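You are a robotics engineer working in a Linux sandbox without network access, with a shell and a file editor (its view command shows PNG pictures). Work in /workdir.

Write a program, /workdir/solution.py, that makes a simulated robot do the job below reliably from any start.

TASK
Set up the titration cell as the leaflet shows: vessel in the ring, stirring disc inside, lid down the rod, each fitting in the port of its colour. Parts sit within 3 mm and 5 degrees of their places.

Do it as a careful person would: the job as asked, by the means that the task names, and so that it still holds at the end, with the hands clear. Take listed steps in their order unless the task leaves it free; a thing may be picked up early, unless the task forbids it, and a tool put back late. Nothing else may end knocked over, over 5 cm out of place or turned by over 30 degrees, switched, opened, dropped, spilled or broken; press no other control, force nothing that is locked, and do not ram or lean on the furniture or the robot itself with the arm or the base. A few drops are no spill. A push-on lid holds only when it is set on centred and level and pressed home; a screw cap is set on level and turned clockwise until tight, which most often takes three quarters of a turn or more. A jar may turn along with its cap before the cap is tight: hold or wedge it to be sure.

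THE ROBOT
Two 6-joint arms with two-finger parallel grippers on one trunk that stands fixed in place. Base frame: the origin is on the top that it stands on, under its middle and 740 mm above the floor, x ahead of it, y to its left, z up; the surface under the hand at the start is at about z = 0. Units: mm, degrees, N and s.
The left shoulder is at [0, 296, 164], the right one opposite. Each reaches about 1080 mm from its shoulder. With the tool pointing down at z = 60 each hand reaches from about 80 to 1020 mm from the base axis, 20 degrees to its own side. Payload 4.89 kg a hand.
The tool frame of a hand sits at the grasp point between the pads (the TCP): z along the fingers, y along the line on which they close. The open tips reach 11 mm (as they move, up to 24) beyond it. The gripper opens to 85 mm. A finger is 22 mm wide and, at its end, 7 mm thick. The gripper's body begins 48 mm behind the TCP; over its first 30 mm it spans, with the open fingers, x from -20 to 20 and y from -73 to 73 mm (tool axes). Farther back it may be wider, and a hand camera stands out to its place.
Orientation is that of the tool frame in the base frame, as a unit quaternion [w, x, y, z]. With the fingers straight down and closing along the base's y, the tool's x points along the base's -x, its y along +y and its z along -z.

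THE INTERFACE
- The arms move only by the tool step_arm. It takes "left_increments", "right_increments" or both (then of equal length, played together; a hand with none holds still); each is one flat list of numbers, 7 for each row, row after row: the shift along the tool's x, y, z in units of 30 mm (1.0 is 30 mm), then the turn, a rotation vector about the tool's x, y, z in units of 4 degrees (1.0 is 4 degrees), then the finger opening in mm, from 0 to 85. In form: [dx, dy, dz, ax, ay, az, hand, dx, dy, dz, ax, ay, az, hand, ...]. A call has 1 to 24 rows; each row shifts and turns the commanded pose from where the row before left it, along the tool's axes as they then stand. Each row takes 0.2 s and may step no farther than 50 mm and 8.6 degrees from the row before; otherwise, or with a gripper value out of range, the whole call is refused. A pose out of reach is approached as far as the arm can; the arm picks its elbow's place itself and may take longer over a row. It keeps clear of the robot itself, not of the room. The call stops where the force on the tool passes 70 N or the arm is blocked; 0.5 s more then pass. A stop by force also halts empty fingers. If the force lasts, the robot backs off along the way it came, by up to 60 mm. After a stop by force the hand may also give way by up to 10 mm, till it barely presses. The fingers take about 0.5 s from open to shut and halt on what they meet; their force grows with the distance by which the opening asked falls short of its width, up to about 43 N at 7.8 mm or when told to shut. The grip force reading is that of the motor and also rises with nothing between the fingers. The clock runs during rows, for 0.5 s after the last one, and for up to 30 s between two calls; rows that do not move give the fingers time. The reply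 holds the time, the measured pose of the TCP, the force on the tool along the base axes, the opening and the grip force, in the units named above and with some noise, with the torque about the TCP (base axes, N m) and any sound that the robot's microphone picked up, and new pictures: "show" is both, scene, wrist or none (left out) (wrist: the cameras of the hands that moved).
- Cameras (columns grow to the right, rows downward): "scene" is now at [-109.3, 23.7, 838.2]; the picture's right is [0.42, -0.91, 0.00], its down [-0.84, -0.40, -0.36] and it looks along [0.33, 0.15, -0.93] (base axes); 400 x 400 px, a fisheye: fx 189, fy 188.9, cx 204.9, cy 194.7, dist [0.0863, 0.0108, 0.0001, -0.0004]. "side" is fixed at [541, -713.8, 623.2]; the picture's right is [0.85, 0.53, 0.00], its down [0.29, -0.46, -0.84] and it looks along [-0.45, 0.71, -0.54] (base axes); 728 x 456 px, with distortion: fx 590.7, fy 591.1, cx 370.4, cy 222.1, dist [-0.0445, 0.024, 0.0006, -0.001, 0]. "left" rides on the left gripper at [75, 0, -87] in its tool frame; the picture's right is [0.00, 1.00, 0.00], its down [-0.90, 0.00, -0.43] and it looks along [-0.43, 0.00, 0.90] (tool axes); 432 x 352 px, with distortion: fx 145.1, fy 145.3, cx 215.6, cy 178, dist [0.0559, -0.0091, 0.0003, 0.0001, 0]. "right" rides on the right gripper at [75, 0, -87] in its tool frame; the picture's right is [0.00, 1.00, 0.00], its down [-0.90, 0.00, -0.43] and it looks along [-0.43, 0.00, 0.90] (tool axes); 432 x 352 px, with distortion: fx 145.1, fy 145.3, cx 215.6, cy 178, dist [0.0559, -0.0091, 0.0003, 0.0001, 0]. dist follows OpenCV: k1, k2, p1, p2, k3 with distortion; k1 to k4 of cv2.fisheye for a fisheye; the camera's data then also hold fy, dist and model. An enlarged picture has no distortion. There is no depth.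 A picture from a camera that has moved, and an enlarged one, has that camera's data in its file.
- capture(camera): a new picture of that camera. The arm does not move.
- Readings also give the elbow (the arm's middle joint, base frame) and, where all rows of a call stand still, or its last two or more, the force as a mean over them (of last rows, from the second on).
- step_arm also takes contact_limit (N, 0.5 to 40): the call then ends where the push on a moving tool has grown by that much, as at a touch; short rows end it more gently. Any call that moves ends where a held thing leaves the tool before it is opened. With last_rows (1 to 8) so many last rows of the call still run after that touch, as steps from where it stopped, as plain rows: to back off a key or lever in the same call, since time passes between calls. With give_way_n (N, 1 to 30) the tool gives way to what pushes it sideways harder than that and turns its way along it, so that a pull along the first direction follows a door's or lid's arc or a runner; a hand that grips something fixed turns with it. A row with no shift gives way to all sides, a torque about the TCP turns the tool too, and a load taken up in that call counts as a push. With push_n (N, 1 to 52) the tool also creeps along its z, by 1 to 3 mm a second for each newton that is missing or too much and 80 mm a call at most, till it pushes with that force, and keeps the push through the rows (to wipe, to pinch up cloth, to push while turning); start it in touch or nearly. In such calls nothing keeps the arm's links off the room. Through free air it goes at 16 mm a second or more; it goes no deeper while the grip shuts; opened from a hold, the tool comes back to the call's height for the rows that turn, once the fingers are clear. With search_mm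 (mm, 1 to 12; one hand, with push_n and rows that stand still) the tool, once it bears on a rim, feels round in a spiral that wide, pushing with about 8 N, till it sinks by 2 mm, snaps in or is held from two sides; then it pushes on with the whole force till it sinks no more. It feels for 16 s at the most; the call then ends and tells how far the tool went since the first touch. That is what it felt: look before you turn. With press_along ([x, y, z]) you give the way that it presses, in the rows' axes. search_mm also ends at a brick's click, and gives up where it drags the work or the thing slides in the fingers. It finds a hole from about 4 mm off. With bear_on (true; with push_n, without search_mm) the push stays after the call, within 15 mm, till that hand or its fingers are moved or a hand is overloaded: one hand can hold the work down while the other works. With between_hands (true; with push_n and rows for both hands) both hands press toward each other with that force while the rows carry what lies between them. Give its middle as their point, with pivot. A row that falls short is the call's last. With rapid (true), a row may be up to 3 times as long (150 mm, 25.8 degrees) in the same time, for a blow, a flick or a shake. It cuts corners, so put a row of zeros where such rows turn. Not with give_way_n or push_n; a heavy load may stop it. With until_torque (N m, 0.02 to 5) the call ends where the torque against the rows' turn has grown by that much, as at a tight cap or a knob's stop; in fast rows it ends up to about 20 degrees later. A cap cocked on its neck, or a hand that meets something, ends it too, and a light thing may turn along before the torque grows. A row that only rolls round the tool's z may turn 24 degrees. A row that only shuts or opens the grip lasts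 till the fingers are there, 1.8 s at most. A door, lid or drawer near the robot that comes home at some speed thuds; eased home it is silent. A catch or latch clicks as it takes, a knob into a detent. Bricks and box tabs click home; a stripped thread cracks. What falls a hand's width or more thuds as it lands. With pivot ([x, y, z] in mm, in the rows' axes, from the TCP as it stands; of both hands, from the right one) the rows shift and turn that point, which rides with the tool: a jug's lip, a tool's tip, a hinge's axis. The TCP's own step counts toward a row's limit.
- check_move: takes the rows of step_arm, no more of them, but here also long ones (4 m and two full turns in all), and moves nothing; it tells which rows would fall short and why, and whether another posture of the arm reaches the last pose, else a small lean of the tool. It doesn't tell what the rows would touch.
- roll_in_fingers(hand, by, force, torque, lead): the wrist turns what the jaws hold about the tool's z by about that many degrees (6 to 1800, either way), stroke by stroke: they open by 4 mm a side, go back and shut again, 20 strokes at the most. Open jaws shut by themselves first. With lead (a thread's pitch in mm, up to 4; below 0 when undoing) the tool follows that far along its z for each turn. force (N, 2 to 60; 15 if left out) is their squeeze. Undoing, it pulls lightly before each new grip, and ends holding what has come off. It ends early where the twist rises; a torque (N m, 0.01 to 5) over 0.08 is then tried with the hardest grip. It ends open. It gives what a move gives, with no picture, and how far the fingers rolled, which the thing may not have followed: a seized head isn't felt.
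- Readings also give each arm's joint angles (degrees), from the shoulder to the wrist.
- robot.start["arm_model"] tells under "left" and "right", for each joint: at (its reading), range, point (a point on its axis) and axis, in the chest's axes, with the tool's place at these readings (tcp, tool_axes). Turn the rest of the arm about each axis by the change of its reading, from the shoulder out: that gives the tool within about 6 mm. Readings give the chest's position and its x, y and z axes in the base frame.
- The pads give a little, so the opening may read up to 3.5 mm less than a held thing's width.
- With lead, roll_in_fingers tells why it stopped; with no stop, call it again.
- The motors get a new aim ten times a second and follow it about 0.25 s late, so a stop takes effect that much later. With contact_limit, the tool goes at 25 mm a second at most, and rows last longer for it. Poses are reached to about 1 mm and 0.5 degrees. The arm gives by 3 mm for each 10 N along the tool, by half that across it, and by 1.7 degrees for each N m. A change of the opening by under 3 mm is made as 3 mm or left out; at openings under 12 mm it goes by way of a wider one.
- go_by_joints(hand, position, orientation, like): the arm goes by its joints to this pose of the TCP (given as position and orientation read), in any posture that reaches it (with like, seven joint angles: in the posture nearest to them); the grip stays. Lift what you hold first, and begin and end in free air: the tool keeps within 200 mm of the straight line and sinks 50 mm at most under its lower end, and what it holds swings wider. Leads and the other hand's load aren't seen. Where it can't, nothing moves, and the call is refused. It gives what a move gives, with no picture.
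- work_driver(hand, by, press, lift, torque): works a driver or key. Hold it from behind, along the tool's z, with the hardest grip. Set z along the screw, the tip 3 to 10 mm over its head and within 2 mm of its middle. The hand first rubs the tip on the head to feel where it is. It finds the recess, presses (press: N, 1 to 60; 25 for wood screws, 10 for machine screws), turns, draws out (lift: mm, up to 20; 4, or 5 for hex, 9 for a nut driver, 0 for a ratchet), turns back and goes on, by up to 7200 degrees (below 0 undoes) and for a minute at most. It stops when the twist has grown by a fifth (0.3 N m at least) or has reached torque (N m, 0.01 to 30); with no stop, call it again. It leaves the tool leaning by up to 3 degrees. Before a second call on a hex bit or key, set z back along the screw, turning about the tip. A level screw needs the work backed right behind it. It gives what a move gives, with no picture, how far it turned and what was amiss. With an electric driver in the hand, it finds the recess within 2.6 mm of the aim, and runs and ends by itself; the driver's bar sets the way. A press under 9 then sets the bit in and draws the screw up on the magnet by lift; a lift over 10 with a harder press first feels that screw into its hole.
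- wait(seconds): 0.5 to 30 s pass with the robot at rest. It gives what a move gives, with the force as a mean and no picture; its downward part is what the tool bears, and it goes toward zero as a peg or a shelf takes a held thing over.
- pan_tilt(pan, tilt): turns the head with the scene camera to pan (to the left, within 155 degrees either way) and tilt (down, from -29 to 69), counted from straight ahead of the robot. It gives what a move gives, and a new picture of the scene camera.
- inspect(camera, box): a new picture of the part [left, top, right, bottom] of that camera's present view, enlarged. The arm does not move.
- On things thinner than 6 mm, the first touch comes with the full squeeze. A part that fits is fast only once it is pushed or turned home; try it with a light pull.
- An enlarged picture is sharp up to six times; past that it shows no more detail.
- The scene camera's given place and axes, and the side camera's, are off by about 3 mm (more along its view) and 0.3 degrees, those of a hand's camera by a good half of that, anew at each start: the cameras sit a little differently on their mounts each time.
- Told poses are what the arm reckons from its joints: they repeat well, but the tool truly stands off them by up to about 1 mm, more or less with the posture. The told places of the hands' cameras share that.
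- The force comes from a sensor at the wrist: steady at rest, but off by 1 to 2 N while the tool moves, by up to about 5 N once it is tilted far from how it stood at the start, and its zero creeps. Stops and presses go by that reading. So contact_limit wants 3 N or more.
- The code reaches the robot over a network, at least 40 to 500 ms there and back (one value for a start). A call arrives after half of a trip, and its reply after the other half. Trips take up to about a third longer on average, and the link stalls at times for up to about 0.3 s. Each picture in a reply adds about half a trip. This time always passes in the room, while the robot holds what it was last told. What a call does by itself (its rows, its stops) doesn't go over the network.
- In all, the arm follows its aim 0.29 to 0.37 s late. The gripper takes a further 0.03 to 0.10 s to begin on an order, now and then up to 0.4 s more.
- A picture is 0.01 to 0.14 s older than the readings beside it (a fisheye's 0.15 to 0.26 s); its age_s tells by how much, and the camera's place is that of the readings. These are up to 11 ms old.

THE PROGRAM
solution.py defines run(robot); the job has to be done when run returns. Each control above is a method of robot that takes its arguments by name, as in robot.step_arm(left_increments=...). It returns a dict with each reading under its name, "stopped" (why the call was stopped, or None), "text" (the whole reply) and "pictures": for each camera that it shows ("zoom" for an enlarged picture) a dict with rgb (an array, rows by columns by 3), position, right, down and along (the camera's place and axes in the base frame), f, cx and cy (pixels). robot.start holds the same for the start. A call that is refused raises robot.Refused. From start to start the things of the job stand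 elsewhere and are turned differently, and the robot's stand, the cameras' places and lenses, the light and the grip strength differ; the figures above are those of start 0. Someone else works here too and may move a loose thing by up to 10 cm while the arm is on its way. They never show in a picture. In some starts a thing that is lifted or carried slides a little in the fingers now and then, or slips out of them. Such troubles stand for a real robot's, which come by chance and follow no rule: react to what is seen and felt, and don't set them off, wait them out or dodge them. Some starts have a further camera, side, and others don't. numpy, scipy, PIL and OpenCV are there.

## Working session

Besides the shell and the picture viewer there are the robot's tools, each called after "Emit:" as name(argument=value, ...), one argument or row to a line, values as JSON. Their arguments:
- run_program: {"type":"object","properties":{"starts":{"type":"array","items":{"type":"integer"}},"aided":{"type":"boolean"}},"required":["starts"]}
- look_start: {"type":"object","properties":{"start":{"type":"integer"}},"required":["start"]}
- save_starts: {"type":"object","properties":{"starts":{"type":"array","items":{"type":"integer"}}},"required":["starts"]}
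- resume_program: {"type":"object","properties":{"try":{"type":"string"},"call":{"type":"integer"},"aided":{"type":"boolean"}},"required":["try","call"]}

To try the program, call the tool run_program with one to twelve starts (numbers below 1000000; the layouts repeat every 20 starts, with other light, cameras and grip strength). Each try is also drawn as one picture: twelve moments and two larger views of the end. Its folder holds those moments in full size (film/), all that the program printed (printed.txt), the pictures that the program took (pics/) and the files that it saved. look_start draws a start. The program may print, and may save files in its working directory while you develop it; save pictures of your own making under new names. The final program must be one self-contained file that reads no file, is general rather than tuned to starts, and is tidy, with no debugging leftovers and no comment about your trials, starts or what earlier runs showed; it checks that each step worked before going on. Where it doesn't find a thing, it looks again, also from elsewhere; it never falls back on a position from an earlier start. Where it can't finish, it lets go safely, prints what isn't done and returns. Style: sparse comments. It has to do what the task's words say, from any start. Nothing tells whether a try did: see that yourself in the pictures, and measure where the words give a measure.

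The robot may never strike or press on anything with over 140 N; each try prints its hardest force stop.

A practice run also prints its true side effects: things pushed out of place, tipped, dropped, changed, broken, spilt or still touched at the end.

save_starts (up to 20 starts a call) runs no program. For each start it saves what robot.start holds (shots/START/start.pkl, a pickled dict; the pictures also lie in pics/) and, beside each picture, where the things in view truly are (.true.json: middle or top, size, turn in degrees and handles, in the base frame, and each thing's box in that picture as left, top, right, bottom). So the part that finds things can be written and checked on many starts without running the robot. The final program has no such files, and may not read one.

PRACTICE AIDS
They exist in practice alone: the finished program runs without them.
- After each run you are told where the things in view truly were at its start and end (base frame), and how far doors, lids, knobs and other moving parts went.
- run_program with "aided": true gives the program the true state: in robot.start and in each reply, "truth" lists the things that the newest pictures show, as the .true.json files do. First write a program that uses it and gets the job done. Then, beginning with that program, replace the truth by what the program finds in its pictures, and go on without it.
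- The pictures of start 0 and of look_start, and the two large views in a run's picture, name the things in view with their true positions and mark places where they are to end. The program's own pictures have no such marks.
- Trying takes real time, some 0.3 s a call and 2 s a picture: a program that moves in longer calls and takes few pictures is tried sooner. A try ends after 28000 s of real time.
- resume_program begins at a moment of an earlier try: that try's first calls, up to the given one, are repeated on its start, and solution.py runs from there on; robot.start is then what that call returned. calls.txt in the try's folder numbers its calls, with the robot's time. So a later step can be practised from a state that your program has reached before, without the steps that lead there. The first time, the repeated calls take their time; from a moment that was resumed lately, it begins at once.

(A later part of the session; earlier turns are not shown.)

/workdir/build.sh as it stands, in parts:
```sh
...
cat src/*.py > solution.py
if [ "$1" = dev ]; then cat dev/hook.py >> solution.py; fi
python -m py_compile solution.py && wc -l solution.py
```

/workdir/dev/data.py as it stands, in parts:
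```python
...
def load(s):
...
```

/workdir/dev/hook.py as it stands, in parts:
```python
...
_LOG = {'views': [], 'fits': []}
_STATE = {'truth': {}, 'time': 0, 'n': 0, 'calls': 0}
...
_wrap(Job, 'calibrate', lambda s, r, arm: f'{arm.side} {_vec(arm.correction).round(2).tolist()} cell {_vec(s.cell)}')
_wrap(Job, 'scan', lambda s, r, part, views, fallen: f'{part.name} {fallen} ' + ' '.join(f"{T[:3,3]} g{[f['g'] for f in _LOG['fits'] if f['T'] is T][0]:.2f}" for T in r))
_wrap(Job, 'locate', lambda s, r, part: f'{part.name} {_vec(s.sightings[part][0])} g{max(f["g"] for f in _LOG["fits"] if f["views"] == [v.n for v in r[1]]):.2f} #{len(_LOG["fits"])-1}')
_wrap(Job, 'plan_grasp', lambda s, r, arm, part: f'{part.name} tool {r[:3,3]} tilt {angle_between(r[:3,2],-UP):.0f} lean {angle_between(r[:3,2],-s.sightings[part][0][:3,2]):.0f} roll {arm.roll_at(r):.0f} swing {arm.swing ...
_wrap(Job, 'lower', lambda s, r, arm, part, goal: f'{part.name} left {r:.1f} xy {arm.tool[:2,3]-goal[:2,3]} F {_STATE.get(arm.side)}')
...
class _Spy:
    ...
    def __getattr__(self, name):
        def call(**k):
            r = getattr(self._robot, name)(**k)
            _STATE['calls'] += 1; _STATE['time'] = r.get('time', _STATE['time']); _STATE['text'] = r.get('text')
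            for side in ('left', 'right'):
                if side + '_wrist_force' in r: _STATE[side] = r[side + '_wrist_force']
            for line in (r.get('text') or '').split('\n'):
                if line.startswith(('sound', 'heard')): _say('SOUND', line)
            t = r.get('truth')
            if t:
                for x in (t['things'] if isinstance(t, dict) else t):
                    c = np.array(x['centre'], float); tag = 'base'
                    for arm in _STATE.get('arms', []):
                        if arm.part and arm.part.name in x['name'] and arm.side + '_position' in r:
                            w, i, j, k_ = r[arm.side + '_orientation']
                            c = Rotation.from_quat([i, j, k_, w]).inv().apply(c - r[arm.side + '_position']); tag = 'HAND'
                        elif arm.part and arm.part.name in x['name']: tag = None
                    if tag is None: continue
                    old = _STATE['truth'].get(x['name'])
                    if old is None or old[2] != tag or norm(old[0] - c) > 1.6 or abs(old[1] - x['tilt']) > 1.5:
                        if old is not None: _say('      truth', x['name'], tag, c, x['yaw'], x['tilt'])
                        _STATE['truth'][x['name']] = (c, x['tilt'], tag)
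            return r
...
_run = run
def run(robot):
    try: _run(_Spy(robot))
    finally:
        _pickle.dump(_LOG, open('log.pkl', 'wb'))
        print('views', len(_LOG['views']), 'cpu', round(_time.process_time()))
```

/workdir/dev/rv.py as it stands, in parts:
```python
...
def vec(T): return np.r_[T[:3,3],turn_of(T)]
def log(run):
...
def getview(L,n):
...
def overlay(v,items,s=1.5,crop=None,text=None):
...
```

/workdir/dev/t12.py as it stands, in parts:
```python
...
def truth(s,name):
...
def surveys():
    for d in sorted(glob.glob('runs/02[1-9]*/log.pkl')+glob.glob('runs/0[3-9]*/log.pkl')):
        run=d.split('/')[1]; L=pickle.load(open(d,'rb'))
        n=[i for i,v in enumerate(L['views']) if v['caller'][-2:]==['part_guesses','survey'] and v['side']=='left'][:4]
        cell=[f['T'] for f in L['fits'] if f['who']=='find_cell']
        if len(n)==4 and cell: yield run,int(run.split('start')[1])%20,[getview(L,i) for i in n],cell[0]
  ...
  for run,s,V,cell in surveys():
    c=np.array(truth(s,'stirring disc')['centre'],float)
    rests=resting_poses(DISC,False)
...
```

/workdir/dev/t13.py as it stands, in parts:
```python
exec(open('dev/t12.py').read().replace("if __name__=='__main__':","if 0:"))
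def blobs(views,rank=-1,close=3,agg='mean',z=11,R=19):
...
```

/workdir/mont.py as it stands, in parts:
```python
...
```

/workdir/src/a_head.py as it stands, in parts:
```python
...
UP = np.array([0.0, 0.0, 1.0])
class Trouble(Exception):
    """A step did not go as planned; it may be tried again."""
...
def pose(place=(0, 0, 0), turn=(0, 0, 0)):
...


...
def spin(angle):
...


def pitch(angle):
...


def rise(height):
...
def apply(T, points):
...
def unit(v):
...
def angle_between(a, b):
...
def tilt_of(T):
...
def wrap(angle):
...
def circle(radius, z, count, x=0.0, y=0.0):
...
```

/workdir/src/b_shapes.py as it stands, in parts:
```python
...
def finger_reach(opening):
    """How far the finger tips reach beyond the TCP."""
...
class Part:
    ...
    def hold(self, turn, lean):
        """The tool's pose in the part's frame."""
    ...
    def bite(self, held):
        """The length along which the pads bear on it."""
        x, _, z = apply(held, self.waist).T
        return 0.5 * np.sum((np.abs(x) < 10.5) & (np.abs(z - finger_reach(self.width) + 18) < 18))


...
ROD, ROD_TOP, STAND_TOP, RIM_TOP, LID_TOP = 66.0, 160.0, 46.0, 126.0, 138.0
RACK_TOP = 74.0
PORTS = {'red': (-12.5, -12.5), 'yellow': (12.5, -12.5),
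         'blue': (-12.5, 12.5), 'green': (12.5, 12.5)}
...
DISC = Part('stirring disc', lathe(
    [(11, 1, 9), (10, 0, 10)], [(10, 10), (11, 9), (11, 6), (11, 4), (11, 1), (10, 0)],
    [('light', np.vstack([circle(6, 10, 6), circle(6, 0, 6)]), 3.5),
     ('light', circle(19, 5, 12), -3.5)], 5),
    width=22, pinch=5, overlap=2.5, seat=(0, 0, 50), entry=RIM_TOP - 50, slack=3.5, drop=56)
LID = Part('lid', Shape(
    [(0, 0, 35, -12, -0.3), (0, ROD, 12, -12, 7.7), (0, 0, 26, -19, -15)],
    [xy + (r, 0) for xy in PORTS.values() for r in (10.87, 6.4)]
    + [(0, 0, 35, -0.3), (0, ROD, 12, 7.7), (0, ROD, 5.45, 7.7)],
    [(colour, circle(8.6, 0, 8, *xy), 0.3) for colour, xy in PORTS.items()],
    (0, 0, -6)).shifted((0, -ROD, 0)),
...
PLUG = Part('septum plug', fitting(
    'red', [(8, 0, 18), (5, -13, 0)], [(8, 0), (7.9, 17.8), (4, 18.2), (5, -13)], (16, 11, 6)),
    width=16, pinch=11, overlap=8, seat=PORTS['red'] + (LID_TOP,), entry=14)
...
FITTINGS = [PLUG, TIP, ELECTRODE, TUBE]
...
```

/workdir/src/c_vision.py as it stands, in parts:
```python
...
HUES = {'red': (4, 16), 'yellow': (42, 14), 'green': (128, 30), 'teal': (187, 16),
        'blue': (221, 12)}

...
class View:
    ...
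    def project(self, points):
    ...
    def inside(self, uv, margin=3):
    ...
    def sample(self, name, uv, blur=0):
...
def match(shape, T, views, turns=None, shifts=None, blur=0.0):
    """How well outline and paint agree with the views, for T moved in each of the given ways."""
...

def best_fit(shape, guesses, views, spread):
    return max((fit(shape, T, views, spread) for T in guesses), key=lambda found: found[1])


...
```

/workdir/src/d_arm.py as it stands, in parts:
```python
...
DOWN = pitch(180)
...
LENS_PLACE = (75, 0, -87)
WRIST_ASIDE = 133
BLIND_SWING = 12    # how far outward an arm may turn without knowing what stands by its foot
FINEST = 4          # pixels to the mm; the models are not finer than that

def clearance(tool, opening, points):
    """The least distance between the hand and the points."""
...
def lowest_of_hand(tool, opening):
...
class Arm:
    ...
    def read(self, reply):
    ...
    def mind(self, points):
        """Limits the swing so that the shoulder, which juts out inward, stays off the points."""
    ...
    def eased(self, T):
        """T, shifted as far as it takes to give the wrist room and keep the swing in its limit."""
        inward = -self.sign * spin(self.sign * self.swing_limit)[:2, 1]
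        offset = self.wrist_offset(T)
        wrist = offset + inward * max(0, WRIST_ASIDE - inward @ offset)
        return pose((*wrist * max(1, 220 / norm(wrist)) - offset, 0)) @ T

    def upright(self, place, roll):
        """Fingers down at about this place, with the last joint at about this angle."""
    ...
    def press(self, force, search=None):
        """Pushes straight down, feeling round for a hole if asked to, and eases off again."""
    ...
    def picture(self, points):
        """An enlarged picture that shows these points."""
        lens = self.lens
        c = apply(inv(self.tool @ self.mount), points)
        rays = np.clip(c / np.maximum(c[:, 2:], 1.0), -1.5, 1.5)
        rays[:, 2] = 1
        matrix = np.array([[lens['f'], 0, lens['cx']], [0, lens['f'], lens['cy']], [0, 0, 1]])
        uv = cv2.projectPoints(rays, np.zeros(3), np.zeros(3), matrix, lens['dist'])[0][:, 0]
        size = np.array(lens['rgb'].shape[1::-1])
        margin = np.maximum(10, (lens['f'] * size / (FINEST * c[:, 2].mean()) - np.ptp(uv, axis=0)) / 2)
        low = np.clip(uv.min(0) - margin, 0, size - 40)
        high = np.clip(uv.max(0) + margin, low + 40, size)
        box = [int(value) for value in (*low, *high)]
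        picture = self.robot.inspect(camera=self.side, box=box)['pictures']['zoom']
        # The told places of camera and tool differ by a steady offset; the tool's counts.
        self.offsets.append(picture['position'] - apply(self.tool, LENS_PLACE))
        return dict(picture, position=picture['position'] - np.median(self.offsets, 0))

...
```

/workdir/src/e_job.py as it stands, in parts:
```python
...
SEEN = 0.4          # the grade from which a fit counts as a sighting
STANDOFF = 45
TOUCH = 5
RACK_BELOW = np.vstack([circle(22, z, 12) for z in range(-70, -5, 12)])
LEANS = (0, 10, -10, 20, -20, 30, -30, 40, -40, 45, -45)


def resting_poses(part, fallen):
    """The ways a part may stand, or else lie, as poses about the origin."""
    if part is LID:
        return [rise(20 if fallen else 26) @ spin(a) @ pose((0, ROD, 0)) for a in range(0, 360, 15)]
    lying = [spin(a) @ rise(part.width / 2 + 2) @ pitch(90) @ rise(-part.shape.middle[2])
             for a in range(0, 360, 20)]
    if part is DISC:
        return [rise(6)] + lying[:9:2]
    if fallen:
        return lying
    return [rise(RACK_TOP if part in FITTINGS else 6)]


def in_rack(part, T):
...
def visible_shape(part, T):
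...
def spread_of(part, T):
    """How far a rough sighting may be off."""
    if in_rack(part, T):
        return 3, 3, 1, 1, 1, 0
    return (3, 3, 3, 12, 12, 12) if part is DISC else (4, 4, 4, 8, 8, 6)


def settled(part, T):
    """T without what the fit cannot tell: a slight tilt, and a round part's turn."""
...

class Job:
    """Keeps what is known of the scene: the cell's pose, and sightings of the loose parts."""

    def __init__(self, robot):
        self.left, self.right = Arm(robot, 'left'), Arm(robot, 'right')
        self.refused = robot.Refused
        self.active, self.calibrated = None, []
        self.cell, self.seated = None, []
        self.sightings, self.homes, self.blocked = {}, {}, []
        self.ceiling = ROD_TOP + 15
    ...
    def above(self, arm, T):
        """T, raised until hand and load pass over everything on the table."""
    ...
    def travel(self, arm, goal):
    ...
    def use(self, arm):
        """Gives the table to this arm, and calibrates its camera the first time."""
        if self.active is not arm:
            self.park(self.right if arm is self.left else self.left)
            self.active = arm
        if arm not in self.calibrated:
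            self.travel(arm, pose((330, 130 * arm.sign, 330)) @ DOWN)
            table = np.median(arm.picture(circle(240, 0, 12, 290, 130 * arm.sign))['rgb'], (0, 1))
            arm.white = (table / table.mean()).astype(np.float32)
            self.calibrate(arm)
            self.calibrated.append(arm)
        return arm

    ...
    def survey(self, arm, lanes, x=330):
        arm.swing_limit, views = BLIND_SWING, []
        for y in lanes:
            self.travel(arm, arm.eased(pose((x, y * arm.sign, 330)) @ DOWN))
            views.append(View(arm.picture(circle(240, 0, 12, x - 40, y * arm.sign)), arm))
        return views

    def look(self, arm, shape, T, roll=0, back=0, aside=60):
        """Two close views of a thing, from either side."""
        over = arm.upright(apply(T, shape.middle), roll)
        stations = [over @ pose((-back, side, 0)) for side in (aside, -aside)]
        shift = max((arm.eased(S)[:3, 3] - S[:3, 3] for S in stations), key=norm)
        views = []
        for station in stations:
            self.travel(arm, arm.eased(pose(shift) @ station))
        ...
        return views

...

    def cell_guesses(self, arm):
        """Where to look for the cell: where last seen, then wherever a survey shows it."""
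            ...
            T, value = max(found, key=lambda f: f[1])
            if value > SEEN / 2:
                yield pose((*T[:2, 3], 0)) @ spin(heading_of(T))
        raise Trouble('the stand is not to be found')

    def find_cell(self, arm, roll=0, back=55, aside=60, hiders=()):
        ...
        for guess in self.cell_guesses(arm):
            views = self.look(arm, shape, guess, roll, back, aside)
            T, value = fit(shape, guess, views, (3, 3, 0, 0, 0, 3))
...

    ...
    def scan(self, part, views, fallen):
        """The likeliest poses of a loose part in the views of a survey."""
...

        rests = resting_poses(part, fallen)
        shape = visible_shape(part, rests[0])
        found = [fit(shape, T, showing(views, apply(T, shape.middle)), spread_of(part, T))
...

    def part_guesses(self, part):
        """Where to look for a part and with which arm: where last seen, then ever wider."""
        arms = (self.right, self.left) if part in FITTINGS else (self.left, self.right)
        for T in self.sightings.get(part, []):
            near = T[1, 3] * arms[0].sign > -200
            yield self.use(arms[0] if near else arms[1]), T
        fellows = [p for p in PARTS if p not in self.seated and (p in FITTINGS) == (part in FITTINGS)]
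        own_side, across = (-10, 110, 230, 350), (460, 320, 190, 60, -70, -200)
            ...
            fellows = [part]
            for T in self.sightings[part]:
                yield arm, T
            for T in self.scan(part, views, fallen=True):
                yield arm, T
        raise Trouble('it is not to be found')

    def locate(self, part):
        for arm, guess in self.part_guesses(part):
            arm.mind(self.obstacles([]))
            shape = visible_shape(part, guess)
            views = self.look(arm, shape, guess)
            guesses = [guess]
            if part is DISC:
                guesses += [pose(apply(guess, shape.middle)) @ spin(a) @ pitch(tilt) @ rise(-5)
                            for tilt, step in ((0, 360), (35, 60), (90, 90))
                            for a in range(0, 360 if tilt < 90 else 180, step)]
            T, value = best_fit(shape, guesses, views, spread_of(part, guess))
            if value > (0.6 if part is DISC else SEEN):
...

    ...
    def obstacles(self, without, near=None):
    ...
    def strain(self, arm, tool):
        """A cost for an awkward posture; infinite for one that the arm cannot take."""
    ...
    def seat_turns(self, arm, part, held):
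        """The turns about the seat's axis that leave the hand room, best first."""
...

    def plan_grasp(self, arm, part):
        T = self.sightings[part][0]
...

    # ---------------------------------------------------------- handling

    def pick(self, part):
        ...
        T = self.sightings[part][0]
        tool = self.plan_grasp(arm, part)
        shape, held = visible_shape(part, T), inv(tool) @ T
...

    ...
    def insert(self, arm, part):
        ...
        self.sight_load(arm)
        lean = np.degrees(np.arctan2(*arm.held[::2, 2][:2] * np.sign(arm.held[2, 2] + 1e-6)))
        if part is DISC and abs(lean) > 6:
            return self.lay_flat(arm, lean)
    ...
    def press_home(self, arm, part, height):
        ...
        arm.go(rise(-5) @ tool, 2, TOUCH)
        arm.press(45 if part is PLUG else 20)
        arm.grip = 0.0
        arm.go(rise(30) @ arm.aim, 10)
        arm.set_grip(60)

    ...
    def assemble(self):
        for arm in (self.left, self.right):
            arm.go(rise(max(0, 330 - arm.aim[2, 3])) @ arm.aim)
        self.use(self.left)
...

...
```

```bash
cd /workdir && cat > dev/t14.py <<'E'
exec(open('dev/rv.py').read().split("if __name__")[0])
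import time
S=DISC.shape
def attitudes(step):
    return [spin(a)@pitch(t) for t in range(0,91,step) for a in np.linspace(0,360 if t<90 else 180,1+int((360 if t<90 else 180)*np.sin(np.radians(t))/step),endpoint=False)]
def A(c,V):
    return best_fit(S,[pose(c)@R@rise(-5) for R in attitudes(18)],V,(2,2,3,5,5,5))
def B(c,V,step=15,blur=.5,keep=6):
    g=np.arange(-4.5,4.6,1.5); shifts=np.array([(x,y,z) for x in g for y in g for z in np.arange(-6,4.1,2)]); turns=np.tile(np.eye(3),(len(shifts),1,1))
    found=[]
    for R in attitudes(step):
        T=pose(c)@R@rise(-5); e,p=match(S,T,V,turns,shifts,blur)
        found.append((e.max(),pose(shifts[e.argmax()])@T))
    found.sort(key=lambda f:-f[0])
    return best_fit(S,[T for _,T in found[:keep]],V,(.7,.7,1,4,4,4))
if __name__=='__main__':
  r=np.random.default_rng(1)
  L=log('025_start11')
  for ns in ((38,39),(21,22),(44,45)):
    V=[getview(L,n) for n in ns]
    for k in range(2):
        c=np.array([188.7,327,11])+r.normal(0,2,3)*(1,1,0)
        for f in (A,B):
            t=time.process_time(); T,g=f(c,V); print(ns,f.__name__,apply(T,S.middle),round(tilt_of(T)),round(g,2),round(time.process_time()-t,1))
E
python dev/t14.py
```

```text
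(38, 39) A [188.68 327.09   9.36] 36 0.9 3.6
(38, 39) B [188.71 327.27   6.18] 19 0.73 0.7
(38, 39) A [188.68 327.08   9.36] 36 0.9 3.5
(38, 39) B [188.69 327.11   9.35] 36 0.89 0.7
(21, 22) A [188.9  327.11   8.63] 36 0.88 3.6
(21, 22) B [188.9  327.15   8.56] 36 0.87 0.7
(21, 22) A [188.9  327.11   8.62] 36 0.88 3.6
(21, 22) B [188.93 327.21   5.38] 20 0.72 0.7
(44, 45) A [188.63 326.84   9.7 ] 36 0.91 3.6
(44, 45) B [188.63 326.85   9.68] 36 0.9 0.7
(44, 45) A [188.64 326.83   9.69] 36 0.9 3.6
(44, 45) B [188.63 326.85   9.68] 36 0.9 0.7
```

```bash
cd /workdir && cat > dev/t15.py <<'E'
exec(open('dev/t12.py').read().replace("if __name__=='__main__':","if 0:"))
for run,s,V,cell in surveys():
    t=truth(s,'cell parts holder')
    if not t: continue
    c=np.array(t['centre'],float)+(-30,0,4); out=[]
    for v in V[1:]:
        rgb=v.sample('rgb',v.project(circle(20,8,12,*c[:2]))[None])[0]/v.white; r,g,b=np.median(rgb,0)
        u,w=r-(g+b)/2,(g-b)*.866; out.append((round(np.degrees(np.arctan2(w,u))%360),round(float(np.hypot(u,w)/(max(r,g,b)+30)),2)))
    L=log(run)
    print(run,out,'cell',[round(f['g'],2) for f in L['fits'] if f['who']=='cell_guesses'][1::2][:8])
E
python dev/t15.py
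python - <<'E'
exec(open('/workdir/dev/rv.py').read().split("if __name__")[0])
L=log('025_start11')
for n in (38,39,46):
    v=getview(L,n); rgb=v.sample('rgb',v.project(circle(4,8,12,188,302))[None])[0]/v.white; r,g,b=np.median(rgb,0)
    u,w=r-(g+b)/2,(g-b)*.866; print(n,round(np.degrees(np.arctan2(w,u))%360),round(float(np.hypot(u,w)/(max(r,g,b)+30)),2))
E
```

```text
022_start18 [(210, 0.16), (210, 0.14), (210, 0.14)] cell []
025_start0 [(207, 0.19), (210, 0.12), (210, 0.11)] cell [0.89, 0.89, 0.1, 0.1]
025_start1 [(207, 0.16), (209, 0.13), (207, 0.14)] cell [0.86, 0.86, 0.14, 0.1]
025_start9 [(205, 0.18), (199, 0.17), (195, 0.13)] cell [0.88, 0.88, 0.06, 0.05]
38 211 0.11
39 208 0.2
46 208 0.2
```

```bash
cd /workdir && python - <<'E'
import re
def sub(f,a,b):
    s=open(f).read(); assert s.count(a)==1,(f,a,s.count(a)); open(f,'w').write(s.replace(a,b))
B,C,D,J='src/b_shapes.py','src/c_vision.py','src/d_arm.py','src/e_job.py'
sub(B,"""        return 0.5 * np.sum((np.abs(x) < 10.5) & (np.abs(z - finger_reach(self.width) + 18) < 18))""",
"""        return 0.5 * np.sum((np.abs(x) < 10.5) & (np.abs(z - finger_reach(self.width) + 19) < 17.5))""")
sub(B,"RACK_TOP = 74.0\n","RACK_TOP, TRAY_TOP = 74.0, 8.0\n")
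sub(B,"np.vstack([circle(6, 10, 6), circle(6, 0, 6)]), 3.5),","np.vstack([circle(5, 7.5, 6), circle(5, 2.5, 6)]), 3.5),")
sub(B,"width=22, pinch=5, overlap=2.5,","width=22, pinch=5, overlap=6,")
sub(C,"""        'blue': (221, 12)}""","""        'blue': (221, 12), 'tray': (207, 22)}""")
sub(C,'''def best_fit(shape''','''def bright_spots(views, height, spared):
    """Places lighter than their surroundings, but for so many sixteenths of these; best first."""
    x, y = np.meshgrid(np.arange(60, 660, 2.5), np.arange(-640, 640, 2.5))
    places = np.dstack([x, y, np.full_like(x, height)])
    steps = circle(8, 0, 16)[:, :2].round().astype(int)
    total = count = 0
    for view in views:
        uv = view.project(places)
        light, shown = view.sample('light', uv, 1), view.inside(uv, 16)
        around = np.sort([np.roll(light, step, (0, 1)) for step in steps], 0)[-1 - spared]
        total, count = total + shown * np.tanh(3 * (light / (around + 0.01) - 1)), count + shown
    score = cv2.GaussianBlur(total / np.maximum(count, 2), (0, 0), 1.5)
    peaks = (score > 0.2) & (score == cv2.dilate(score, np.ones((15, 15))))
    return places[peaks][np.argsort(-score[peaks])]


def tray_near(place, views):
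    """Points of the tray's top round a place."""
    steps = np.arange(-60, 61, 3)
    points = np.array([(place[0] + x, place[1] + y, TRAY_TOP) for x in steps for y in steps])
    seen = np.max([view.sample('tray', view.project(points)[None], 1)[0] for view in views], 0)
    return points[seen > 0.35]


def best_fit(shape''')
sub(D,'''        """T, shifted as far as it takes to give the wrist room and keep the swing in its limit."""
        inward''','''        """T, shifted as far as it takes to keep off both shoulders and within the swing's limit."""
        apart = T[:2, 3] - np.multiply(FAR_SHOULDER, (1, self.sign))
        T = pose((*unit(apart) * max(0, 250 - norm(apart)), 0)) @ T
        inward''')
sub(D,"WRIST_ASIDE = 133\n","WRIST_ASIDE = 133\nFAR_SHOULDER = (30, -340)   # where the parked right arm is in the left one's way\n")
sub(D,"""        margin = np.maximum(10, (lens['f'] * size / (FINEST * c[:, 2].mean()) - np.ptp(uv, axis=0)) / 2)
""","""        zoom = min(6, FINEST * c[:, 2].mean() / lens['f'])
        margin = np.maximum(10, (size / zoom - np.ptp(uv, axis=0)) / 2)
""")
sub(J,"STANDOFF = 45\n","HIGH = 330          # the hand's height for looking round, well over the leaflet\nSTANDOFF = 45\n")
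sub(J,"LEANS = (0, 10, -10, 20, -20, 30, -30, 40, -40, 45, -45)\n","""LEANS = (0, 10, -10, 20, -20, 30, -30, 40, -40, 45, -45)
DISC_ATTITUDES = [spin(a) @ pitch(tilt) @ rise(-5)
                  for tilt, step in ((0, 360), (18, 60), (36, 30), (54, 24), (72, 20), (90, 20))
                  for a in range(0, 360, step)]
""")
sub(J,"""    lying = [spin(a) @ rise(part.width / 2 + 2) @ pitch(90) @ rise(-part.shape.middle[2])
             for a in range(0, 360, 20)]
    if part is DISC:
        return [rise(6)] + lying[:9:2]
    if fallen:
        return lying
""","""    if fallen:
        return [spin(a) @ rise(part.width / 2 + 2) @ pitch(90) @ rise(-part.shape.middle[2])
                for a in range(0, 360, 20)]
""")
sub(J,"(3, 3, 3, 12, 12, 12) if part is DISC","(2, 2, 3, 5, 5, 5) if part is DISC")
sub(J,"self.travel(arm, pose((330, 130 * arm.sign, 330)) @ DOWN)","self.travel(arm, pose((330, 130 * arm.sign, HIGH)) @ DOWN)")
sub(J,"arm.eased(pose((x, y * arm.sign, 330)) @ DOWN))","arm.eased(pose((x, y * arm.sign, HIGH)) @ DOWN))")
sub(J,"rise(max(0, 330 - arm.aim[2, 3]))","rise(max(0, HIGH - arm.aim[2, 3]))")
sub(J,'''    def look(self, arm, shape, T, roll=0, back=0, aside=60):
        """Two close views of a thing, from either side."""
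        over = arm.upright(apply(T, shape.middle), roll)
''','''    def look(self, arm, shape, T, roll=0, back=0, aside=80, height=HIGH):
        """Two enlarged views of a thing, from either side."""
        over = arm.upright((*apply(T, shape.middle)[:2], height), roll)
''')
sub(J,"            if value > SEEN / 2:\n","            if value > SEEN:\n")
sub(J,"views = self.look(arm, shape, guess, roll, back, aside)","views = self.look(arm, shape, guess, roll, back, aside, height=0)")
sub(J,'''        rests = resting_poses(part, fallen)
''','''        if part is DISC:
            return [pose(place) @ rise(-5) for place in bright_spots(views, 11, 4 * fallen)[:4]]
        rests = resting_poses(part, fallen)
''')
sub(J,'''        arms = (self.right, self.left) if part in FITTINGS else (self.left, self.right)
        for T in self.sightings.get(part, []):
            near = T[1, 3] * arms[0].sign > -200
            yield self.use(arms[0] if near else arms[1]), T
''','''        arms = (self.right, self.left) if part in FITTINGS else (self.left, self.right)
        yield from self.sightings.get(part, [])
''')
sub(J,"Where to look for a part and with which arm: where last seen, then ever wider.","Where to look for a part: where last seen, then in ever wider surveys.")
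sub(J,'''            for T in self.sightings[part]:
                yield arm, T
            for T in self.scan(part, views, fallen=True):
                yield arm, T
''','''            yield from self.sightings[part]
            yield from self.scan(part, views, fallen=True)
''')
sub(J,'''        for arm, guess in self.part_guesses(part):
            arm.mind(self.obstacles([]))
            shape = visible_shape(part, guess)
            views = self.look(arm, shape, guess)
            guesses = [guess]
            if part is DISC:
                guesses += [pose(apply(guess, shape.middle)) @ spin(a) @ pitch(tilt) @ rise(-5)
                            for tilt, step in ((0, 360), (35, 60), (90, 90))
                            for a in range(0, 360 if tilt < 90 else 180, step)]
''','''        """Finds a loose part, with the arm that is to take it."""
        for guess in self.part_guesses(part):
            shape = visible_shape(part, guess)
            middle = apply(guess, shape.middle)
            usual_side = -1 if part in FITTINGS else 1
            arm = self.use(self.left if middle[1] + 100 * usual_side > 0 else self.right)
            arm.mind(self.obstacles([]))
            views = self.look(arm, shape, guess)
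            guesses = [pose(middle) @ T for T in DISC_ATTITUDES] if part is DISC else [guess]
''')
a=open(J).read()
i=a.index("    def plan_grasp"); j=a.index("    # ---------------------------------------------------------- handling")
a=a[:i]+'''    def plan_grasp(self, arm, part, tray):
        T = self.sightings[part][0]
        skin = apply(T, part.shape.skin)
        points = np.vstack([self.obstacles([part], T[:3, 3]), skin])
        floor = T[2, 3] if in_rack(part, T) else max(skin[:, 2].min(), 0)
        options = []
        for held, cost in ways_to_hold(part, tilt_of(T)):
            tool = T @ inv(held)
            if np.isinf(self.strain(arm, tool)):
                continue
            tool = kept_off(tool, (part.width, part.gape), floor, tray)
            tool = tool @ pose((0, (inv(tool) @ T)[1, 3], 0))
            bite = part.bite(inv(tool) @ T)
            room = min(clearance(tool @ rise(-back), part.gape, points) for back in (0, 20, 40))
            if bite > 3 and room > 1:
                cost += self.strain(arm, tool) + 0.8 * max(0, 7 - bite) + max(0, 7 - room)
                options.append((cost, tool))
        for _, tool in sorted(options, key=lambda option: option[0])[:40]:
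            before = tool @ rise(-STANDOFF)
            if part is DISC or self.seat_turns(arm, part, inv(tool) @ T):
                if arm.reaches(self.above(arm, before), before, tool):
                    return tool
        raise Trouble('there is no way to take hold of it')

'''+a[j:]
open(J,'w').write(a)
sub(J,'''class Job:
''','''def ways_to_hold(part, tilt):
    """Poses of the part in the tool frame, each with a cost."""
    if part is LID:
        turns = {side + off: abs(off) / 10 + (side == 90)
                 for side in (90, 270) for off in (0, 15, -15, 30, -30)}
    else:
        turns = dict.fromkeys(range(0, 360, 15), 0)
    steep = part is DISC and tilt > 0
    for turn, cost in turns.items():
        for lean in LEANS + ((60, -60, 75, -75, 90, -90) if steep else ()):
            for shift in (0, 5, -5) if part is DISC else (0,):
                yield (pose((shift, 0, 0)) @ inv(part.hold(turn, lean)),
                       cost + min(abs(lean), 45) / 8 + abs(shift) / 5)


def kept_off(tool, openings, floor, tray):
    """The tool's pose, raised until the fingers clear the floor and the tray."""
    tool = rise(max(0, floor + 2 - min(lowest_of_hand(tool, gap) for gap in openings))) @ tool
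    while min(clearance(tool, gap, tray) for gap in openings) < 1.5:
        tool = rise(1) @ tool
    return tool


class Job:
''')
sub(J,"tool = self.plan_grasp(arm, part)","tool = self.plan_grasp(arm, part, tray_near(T[:3, 3], views))")
sub(J,"""        lean = np.degrees(np.arctan2(*arm.held[::2, 2][:2] * np.sign(arm.held[2, 2] + 1e-6)))
""","""        lean = wrap(2 * np.degrees(np.arctan2(arm.held[0, 2], arm.held[2, 2]))) / 2
""")
sub(J,"""        arm.press(45 if part is PLUG else 20)
        arm.grip = 0.0
""","""        arm.press(45 if part is PLUG else 20)
""")
H='dev/hook.py'
sub(H,"lambda s, r, arm, part: f'{part.name} tool","lambda s, r, arm, part, tray: f'{part.name} tray {len(tray)} bite {part.bite(inv(r) @ s.sightings[part][0])} tool")
sub(H,"""{[f['g'] for f in _LOG['fits'] if f['T'] is T][0]:.2f}""","""{([f['g'] for f in _LOG['fits'] if f['T'] is T]+[0])[0]:.2f}""")
sub(H,"""            r = getattr(self._robot, name)(**k)
""","""            if _STATE['time'] > 1300 + _STATE.setdefault('t0', self.start.get('time', 0)): raise SystemError('dev time limit')
            r = getattr(self._robot, name)(**k)
""")
sub(H,"""    try: _run(_Spy(robot))
""","""    try: _run(_Spy(robot))
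    except SystemError as e: print(e)
""")
E
./build.sh dev
cat > dev/t16.py <<'E'
exec(open('dev/t12.py').read().replace("if __name__=='__main__':","if 0:"))
import time,types
for run,s,V,cell in surveys():
    c=np.array(truth(s,'stirring disc')['centre'],float)
    print(run,[[round(norm(p-c)) for p in bright_spots(V,11,k)] for k in (0,4)])
# grasp planning for the leaning disc
L=log('025_start11'); V=[getview(L,n) for n in (38,39)]
T,g=best_fit(DISC.shape,[pose((188,326,11))@R for R in DISC_ATTITUDES],V,(2,2,3,5,5,5)); T=settled(DISC,T); print(vec(T),g)
start=pickle.load(open('shots/11/start.pkl','rb'))
job=Job(types.SimpleNamespace(start=start,Refused=Exception)); job.cell=[f['T'] for f in L['fits'] if f['who']=='find_cell'][0]
job.sightings[DISC]=[T]; arm=job.left; arm.swing_limit=88; tray=tray_near(T[:3,3],V); print(len(tray))
def reaches(*p):
    tool=p[-1]; print(tool[:3,3],'tilt',round(angle_between(tool[:3,2],-UP)),'held',(inv(tool)@T)[:3,3],(inv(tool)@T)[:3,2],'bite',DISC.bite(inv(tool)@T),'strain',round(job.strain(arm,tool),1),'low',round(lowest_of_hand(tool,22),1)); reaches.n+=1; return reaches.n>8
reaches.n=0; arm.reaches=reaches
t=time.process_time(); job.plan_grasp(arm,DISC,tray); print(time.process_time()-t)
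im=overlay(V[1],[(DISC.shape,T)],2)
for u in V[1].project(tray)*2: cv2.circle(im,(int(u[0]),int(u[1])),2,(0,255,0),-1)
cv2.imwrite('v/a.png',im)
E
python dev/t16.py
```

```text
1308 solution.py
021_start2 [[3], [3, 86, 41, 379, 391, 514, 569, 503]]
022_start18 [[2], [2, 95, 38, 312, 400, 542, 317, 458, 580]]
022_start2 [[3], [3, 86, 41, 379, 391, 514, 569, 521]]
025_start0 [[2], [89, 148, 2, 625, 616, 421, 383]]
025_start1 [[2], [2, 38, 94, 394, 345, 340, 451, 530]]
025_start11 [[2], [3, 81, 140, 605]]
025_start9 [[2], [2, 129, 137, 544, 542, 331]]
[188.52 324.15   5.34 -36.05   1.95   0.  ] 0.9011706288328569
422
[189.26 319.82  29.98] tilt 39 held [-12.13   0.    21.89] [ 0.97 -0.   -0.26] bite 8.0 strain 1.5 low 4.0
[194.1  320.4   30.59] tilt 41 held [-12.93   0.    22.71] [ 0.97 -0.   -0.26] bite 7.0 strain 1.5 low 2.3
[184.53 320.42  30.38] tilt 40 held [-12.55   0.    22.35] [ 0.97  0.   -0.26] bite 7.5 strain 2.3 low 2.9
[189.26 319.82  29.98] tilt 39 held [12.13  0.   21.89] [-0.97  0.   -0.26] bite 8.0 strain 2.3 low 4.0
[194.1  320.4   30.59] tilt 41 held [12.93  0.   22.71] [-0.97  0.   -0.26] bite 7.0 strain 2.4 low 2.3
[184.53 320.42  30.38] tilt 40 held [12.55  0.   22.35] [-0.97 -0.   -0.26] bite 7.5 strain 3.0 low 2.9
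[189.34 324.46  30.76] tilt 24 held [-10.6    0.    23.12] [ 0.87 -0.   -0.5 ] bite 8.0 strain 6.4 low 4.0
[189.34 324.46  30.76] tilt 24 held [10.6   0.   23.12] [-0.87  0.   -0.5 ] bite 8.0 strain 6.9 low 4.0Traceback (most recent call last):
  File "/workdir/dev/t16.py", line 15, in <module>
    t=time.process_time(); job.plan_grasp(arm,DISC,tray); print(time.process_time()-t)
                           ~~~~~~~~~~~~~~^^^^^^^^^^^^^^^
  File "<string>", line 1049, in plan_grasp
Trouble: there is no way to take hold of it
```

View /workdir/v/a.png

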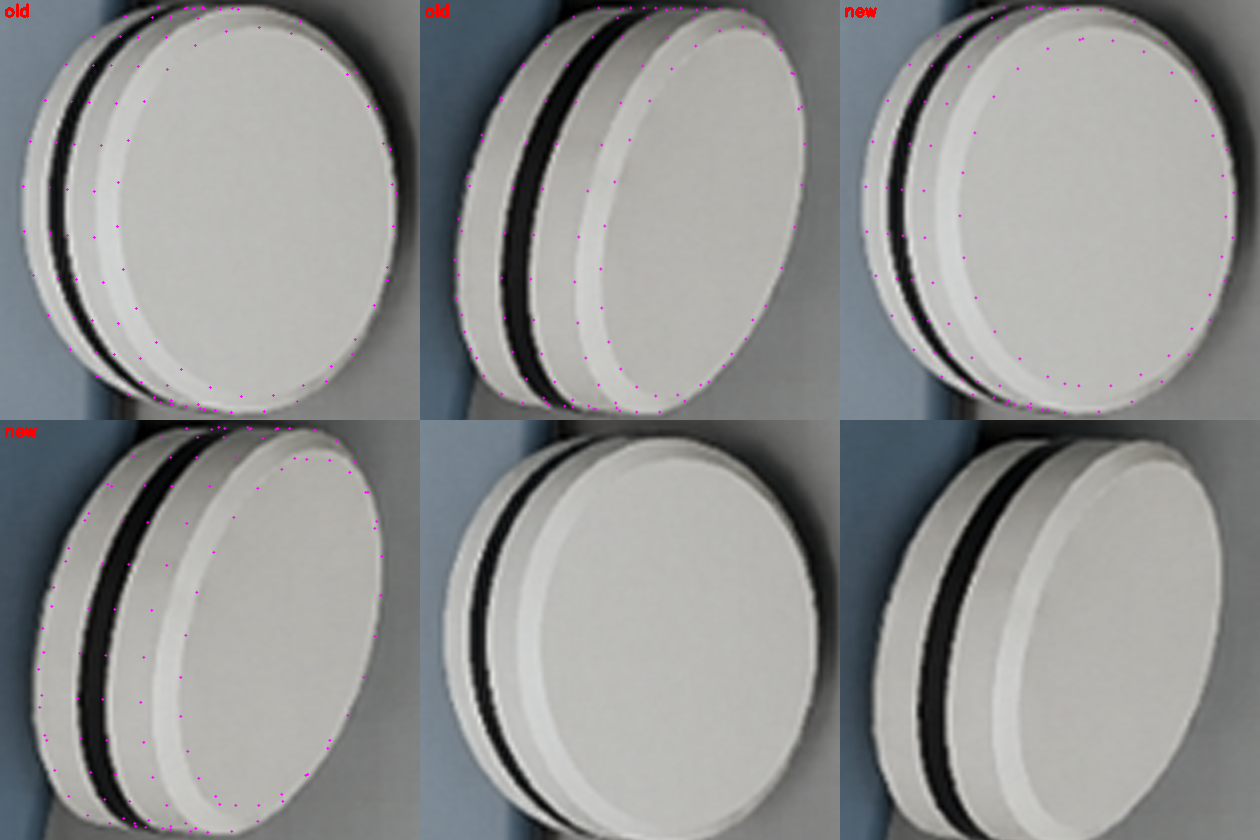

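Emit:
run_program(
  starts=[0,11,14],
  aided=true,
)

```text
start 0: the program ran to its end; ended at 1301 s after 729 calls; force stops 0; side effects: none; picture: runs/027_start0/film.png
truly, at the start (base frame, mm): titration stand middle [287.0, -49.0, 80.0], turned -96.0 degrees; titration vessel middle [302.0, 262.0, 48.0], turned -74.0 degrees; stirring disc middle [234.0, 328.0, 11.0], turned 167.0 degrees; cell lid middle [272.0, 139.0, 22.0], turned 152.0 degrees; septum plug middle [275.0, -266.0, 76.0], turned -76.0 degrees; dosing tip middle [254.0, -185.0, 61.0], turned -76.0 degrees; platinum electrode middle [285.0, -307.0, 69.0], turned -76.0 degrees; drying tube middle [264.0, -226.0, 102.0], turned -76.0 degrees; titration cell leaflet middle [546.0, 41.0, 133.0], turned -89.0 degrees; lens wipe box middle [590.0, -510.0, 35.0], turned -97.0 degrees; fitting holder middle [265.0, -247.0, 37.0], turned -76.0 degrees; cell parts holder middle [246.0, 212.0, 4.0], turned -98.0 degrees
truly, at the end (base frame, mm): titration stand middle [287.0, -49.0, 80.0], turned -96.0 degrees; titration vessel middle [273.0, -48.0, 86.0], turned -125.0 degrees; stirring disc middle [234.0, 328.0, 11.0], turned 167.0 degrees; cell lid middle [272.0, 139.0, 22.0], turned 152.0 degrees; septum plug middle [275.0, -266.0, 76.0], turned -76.0 degrees; dosing tip middle [254.0, -185.0, 61.0], turned -76.0 degrees; platinum electrode middle [285.0, -307.0, 69.0], turned -76.0 degrees; drying tube middle [264.0, -226.0, 102.0], turned -76.0 degrees; cell parts holder middle [246.0, 212.0, 4.0], turned -98.0 degrees; titration cell leaflet middle [546.0, 41.0, 133.0], turned -89.0 degrees; lens wipe box middle [590.0, -510.0, 35.0], turned -97.0 degrees
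  939]   fit#4280 pick v[226] g0.26 at [234.7 333.9  11.1] tilt 79.1 hd -0.1 moved [1.1 1.4 0.2]
stirring disc: it has been moved
[539   958] scan stirring disc False [235. 330.   6.] g0.00 (0.2s)
[539   958] scan lid False [249.5  99.8  26.9] g0.89 [349.3 201.   12.2] g0.13 (3.2s)
[543   965] locate stirring disc [233.7 332.7  11.8  84.2 -19.    0. ] g0.63 #4426 (11.1s)
[544   965] plan_grasp stirring disc tray 537 bite 6.5 tool [230.4 315.1  28.9] tilt 46 lean 40 roll -56 swing -38/88 (0.6s)
[548   981]   fit#4427 pick v[235] g0.10 at [234.1 331.6  12.2] tilt 88.0 hd -0.1 moved [ 0.4 -1.1  0.3]
stirring disc: it has been moved
[561  1000] scan stirring disc False [235. 330.   6.] g0.00 (0.1s)
[561  1000] scan lid False [249.6  99.6  27. ] g0.89 [348.9 201.6  11.2] g0.13 (3.2s)
[565  1006] scan stirring disc True [180. 190.   6.] g0.00 [187.5 252.5   6. ] g0.00 [235. 330.   6.] g0.00 [ 285. -295.    6.] g0.00 (0.1s)
[595  1058] scan stirring disc False  (0.2s)
[595  1058] scan stirring disc True [180. 190.   6.] g0.00 [187.5 250.    6. ] g0.00 [  60.  -322.5    6. ] g0.00 [427.5 637.5   6. ] g0.00 (0.1s)
[625  1109] scan stirring disc False [232.5 327.5   6. ] g0.00 (0.2s)
[629  1115] locate stirring disc [233.7 332.6  11.7  84.  -18.5   0. ] g0.64 #5203 (45.7s)
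[630  1115] plan_grasp stirring disc tray 538 bite 6.5 tool [230.6 315.1  29. ] tilt 46 lean 40 roll -57 swing -38/88 (0.6s)
[634  1131]   fit#5204 pick v[274] g0.01 at [234.3 332.   11.8] tilt 89.2 hd -0.3 moved [ 0.5 -0.7 -0.1]
stirring disc: it has been moved
[647  1150] scan stirring disc False [235. 330.   6.] g0.00 (0.1s)
[647  1150] scan lid False [249.6  99.8  27.2] g0.89 [348.5 202.6  11. ] g0.13 (3.3s)
[651  1157] scan stirring disc True [180. 190.   6.] g0.00 [187.5 252.5   6. ] g0.00 [ 285. -295.    6.] g0.00 [235. 330.   6.] g0.00 (0.1s)
[681  1208] scan stirring disc False  (0.2s)
[681  1208] scan stirring disc True [180. 190.   6.] g0.00 [187.5 250.    6. ] g0.00 [  60.  -322.5    6. ] g0.00 [425.  637.5   6. ] g0.00 (0.1s)
[711  1260] scan stirring disc False [232.5 327.5   6. ] g0.00 (0.2s)
[715  1266] scan stirring disc True [572.5 480.    6. ] g0.00 [187.5 252.5   6. ] g0.00 [232.5 327.5   6. ] g0.00 [ 285. -345.    6.] g0.00 (0.1s)
[727  1292] locate stirring disc [233.7 332.7  10.7  83.7 -18.    0. ] g0.61 #6190 (58.7s)
[728  1292] plan_grasp stirring disc tray 535 bite 10.0 tool [231.5 318.6  27.4] tilt 46 lean 40 roll -58 swing -37/88 (0.7s)
dev time limit
views 319 cpu 389

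start 11: the program ran to its end; ended at 681 s after 387 calls; force stops 0; side effects: tc disc is still touched; picture: runs/027_start11/film.png
truly, at the start (base frame, mm): titration stand middle [225.0, -16.0, 80.0], turned 146.0 degrees; titration vessel middle [264.0, 278.0, 48.0], turned 78.0 degrees; stirring disc middle [188.0, 327.0, 10.0], turned 23.0 degrees; cell lid middle [188.0, 151.0, 22.0], turned -66.0 degrees; septum plug middle [207.0, -311.0, 76.0], turned -93.0 degrees; dosing tip middle [212.0, -227.0, 61.0], turned -93.0 degrees; platinum electrode middle [205.0, -353.0, 69.0], turned -93.0 degrees; drying tube middle [210.0, -269.0, 102.0], turned -93.0 degrees; lens wipe box middle [540.0, -510.0, 35.0], turned -97.0 degrees; titration cell leaflet middle [455.0, 0.0, 133.0], turned -98.0 degrees
truly, at the end (base frame, mm): titration stand middle [225.0, -16.0, 80.0], turned 146.0 degrees; titration vessel middle [232.0, -5.0, 86.0], turned -1.0 degrees; stirring disc middle [535.0, 386.0, 428.0], turned 113.0 degrees; cell lid middle [188.0, 151.0, 22.0], turned -66.0 degrees; septum plug middle [251.0, -349.0, 76.0], turned -79.0 degrees; dosing tip middle [239.0, -266.0, 61.0], turned -85.0 degrees; platinum electrode middle [258.0, -391.0, 69.0], turned -83.0 degrees; drying tube middle [245.0, -307.0, 102.0], turned -88.0 degrees; lens wipe box middle [540.0, -510.0, 35.0], turned -97.0 degrees
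h stirring disc base [424. 190. 307.] 114.0 0
[317   566]       truth stirring disc base [423.  60. 307.] 114.0 0
[319   568]       truth stirring disc base [424. -70. 308.] 113.0 0
[321   570]       truth stirring disc base [ 424. -200.  308.] 113.0 0
[322   570] scan stirring disc False  (0.2s)
[322   570] scan stirring disc True [525.  477.5   6. ] g0.00 [ 255. -445.    6.] g0.00 [510.  637.5   6. ] g0.00 [ 217.5 -432.5    6. ] g0.00 (0.1s)
[323   576]       truth stirring disc base [487. 549. 308.] 137.0 0
[325   578]       truth stirring disc base [551. 402. 308.] 137.0 0
[327   584]       truth stirring disc base [534. 385. 428.] 113.0 0
[330   588]       truth drying tube base [ 247. -307.  102.] -79.0 3
[332   595]       truth drying tube base [ 246. -307.  102.] -84.0 0
[333   598]       truth stirring disc base [452. 695. 309.] 155.0 0
[335   600]       truth stirring disc base [558. 573. 309.] 155.0 0
[337   606]       truth stirring disc base [534. 386. 429.] 113.0 0
[340   610]       truth drying tube base [ 248. -307.  102.] -82.0 3
[342   618]       truth drying tube base [ 246. -307.  102.] -84.0 0
[349   624] scan stirring disc False  (0.2s)
[349   624] scan stirring disc True [ 272.5 -425.     6. ] g0.00 [ 225. -365.    6.] g0.00 [ 260. -355.    6.] g0.00 [ 237.5 -447.5    6. ] g0.00 (0.1s)
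[352   628]       truth drying tube base [ 248. -307.  102.] -82.0 4
[354   634]       truth drying tube base [ 246. -307.  102.] -84.0 0
[364   653]       truth platinum electrode base [ 258. -391.   69.] -82.0 3
[364   653]       truth drying tube base [ 247. -307.  102.] -82.0 2
stirring disc: it is not to be found
[366   658]       truth platinum electrode base [ 258. -391.   69.] -83.0 0
stirring disc: the right arm did not get where it was going
stirring disc: the right arm did not get where it was going
[371   663]       truth drying tube base [ 245. -307.  102.] -88.0 0
stirring disc: the right arm did not get where it was going
stirring disc: the right arm did not get where it was going
stirring disc: the right arm did not get where it was going
stirring disc: the right arm did not get where it was going
stirring disc: the right arm did not get where it was going
stirring disc: the right arm did not get where it was going
stirring disc: the right arm did not get where it was going
stirring disc: the right arm did not get where it was going
Not done: stirring disc, lid, septum plug, dosing tip, platinum electrode, drying tube
views 147 cpu 161

start 14: the program ran to its end; ended at 499 s after 286 calls; force stops 0; side effects: none; picture: runs/027_start14/film.png
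truly, at the start (base frame, mm): titration stand middle [185.0, -19.0, 80.0], turned -172.0 degrees; titration vessel middle [269.0, 330.0, 48.0], turned 120.0 degrees; stirring disc middle [195.0, 288.0, 13.0], turned 50.0 degrees; cell lid middle [251.0, 161.0, 22.0], turned -106.0 degrees; septum plug middle [222.0, -263.0, 76.0], turned -101.0 degrees; dosing tip middle [238.0, -180.0, 61.0], turned -101.0 degrees; platinum electrode middle [213.0, -304.0, 69.0], turned -101.0 degrees; drying tube middle [230.0, -221.0, 102.0], turned -101.0 degrees; titration cell leaflet middle [456.0, 64.0, 133.0], turned -84.0 degrees; lens wipe box middle [540.0, -510.0, 35.0], turned -97.0 degrees; fitting holder middle [222.0, -241.0, 37.0], turned -101.0 degrees
truly, at the end (base frame, mm): titration stand middle [185.0, -19.0, 80.0], turned -172.0 degrees; titration vessel middle [182.0, -4.0, 86.0], turned 50.0 degrees; stirring disc middle [268.0, 330.0, 13.0], turned 89.0 degrees; cell lid middle [251.0, 161.0, 22.0], turned -106.0 degrees; septum plug middle [222.0, -263.0, 76.0], turned -101.0 degrees; dosing tip middle [238.0, -180.0, 61.0], turned -101.0 degrees; platinum electrode middle [213.0, -304.0, 69.0], turned -101.0 degrees; drying tube middle [230.0, -221.0, 102.0], turned -101.0 degrees; lens wipe box middle [540.0, -510.0, 35.0], turned -97.0 degrees
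ck v[57, 58, 59] g0.90 at [269.6 331.2   9.5] tilt 0.0 hd -0.0 moved [-0.1  0.1 -0.1]
[242   420] take stirring disc opening 21.3 held [ -1.1   0.   26.9 -22.  168.8  -1.7] (0.0s)
[243   421]       truth stirring disc HAND [-0.8 -0.3 23.3] 90.0 0
[245   424]       truth stirring disc HAND [ 0.  -0.6 23.4] 90.0 10
[246   424]   fit#609 sight_load v[60] g0.56 at [274.7 332.8 176.3] tilt 9.9 hd -0.0 moved [-0.3 -0.  -0.1  0.  -0.   0. ]
[246   424]   fit#610 sight_load v[60] g0.56 at [275.  332.9 175.7] tilt 9.9 hd -0.0 moved [-0.  -0.  -0.8  0.   0.   0. ]
[246   424]   fit#611 sight_load v[60] g0.57 at [274.2 332.6 177.1] tilt 9.9 hd -0.0 moved [-0.7 -0.   0.7  0.   0.   0. ]
[248   426]       truth stirring disc HAND [-0.6 -0.2 23.6] 90.0 0
[251   436] play stopped in row 9 (left hand): TOUCH {'contact_limit': 5} at [271.  331.2  36.4] F [-0.3, 0.3, 0.8] (0.0s)
[253   439]       truth stirring disc base [268. 330.  13.] 90.0 0
[259   447]   fit#612 find_cell v[61, 62] g0.73 at [182.4  -4.7   0. ] tilt 0.0 hd -171.7 moved [-0.1  0.   0. ]
[259   447] offset_from_seat stirring disc None g0.10 #619 (0.5s)
[263   453] locate stirring disc [267.5 330.2   9.9   0.    0.    0. ] g0.93 #689 (3.9s)
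[264   453] plan_grasp stirring disc tray 732 bite 4.5 tool [270.5 331.   37.2] tilt 10 lean 10 roll 2 swing 13/88 (1.0s)
[268   466]   fit#690 pick v[65] g0.90 at [268.  330.2   9.3] tilt 2.4 hd 0.0 moved [ 0.3 -0.1 -0.7]
[268   466]   fit#691 pick v[63, 64, 65] g0.90 at [267.5 330.    9.4] tilt 0.0 hd -0.0 moved [-0.  -0.1 -0.5]
[271   472] take stirring disc opening 21.3 held [ -0.3   0.   26.6 -22.5 168.7  -2. ] (0.0s)
[272   474]       truth stirring disc HAND [ 0.2  0.1 23.3] 90.0 0
[274   477]       truth stirring disc HAND [ 0.5  0.4 23. ] 89.0 10
[275   477]   fit#692 sight_load v[66] g0.56 at [271.7 330.8 176.2] tilt 9.8 hd -0.8 moved [-0.3 -0.  -0.2  0.   0.   0. ]
[275   477]   fit#693 sight_load v[66] g0.55 at [272.  330.8 175.6] tilt 9.8 hd -0.8 moved [-0.1 -0.  -0.8  0.  -0.   0. ]
[275   477]   fit#694 sight_load v[66] g0.56 at [271.7 330.8 176. ] tilt 9.8 hd -0.8 moved [-0.3 -0.  -0.4  0.   0.   0. ]
[277   479]       truth stirring disc HAND [ 0.7 -0.5 22.5] 89.0 0
[280   489] play stopped in row 9 (left hand): TOUCH {'contact_limit': 5} at [271.8 331.3  35.6] F [-0.6, 0.5, 0.8] (0.0s)
[282   492]       truth stirring disc base [268. 330.  13.] 89.0 0
Not done: stirring disc, lid, septum plug, dosing tip, platinum electrode, drying tube
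views 67 cpu 56
```

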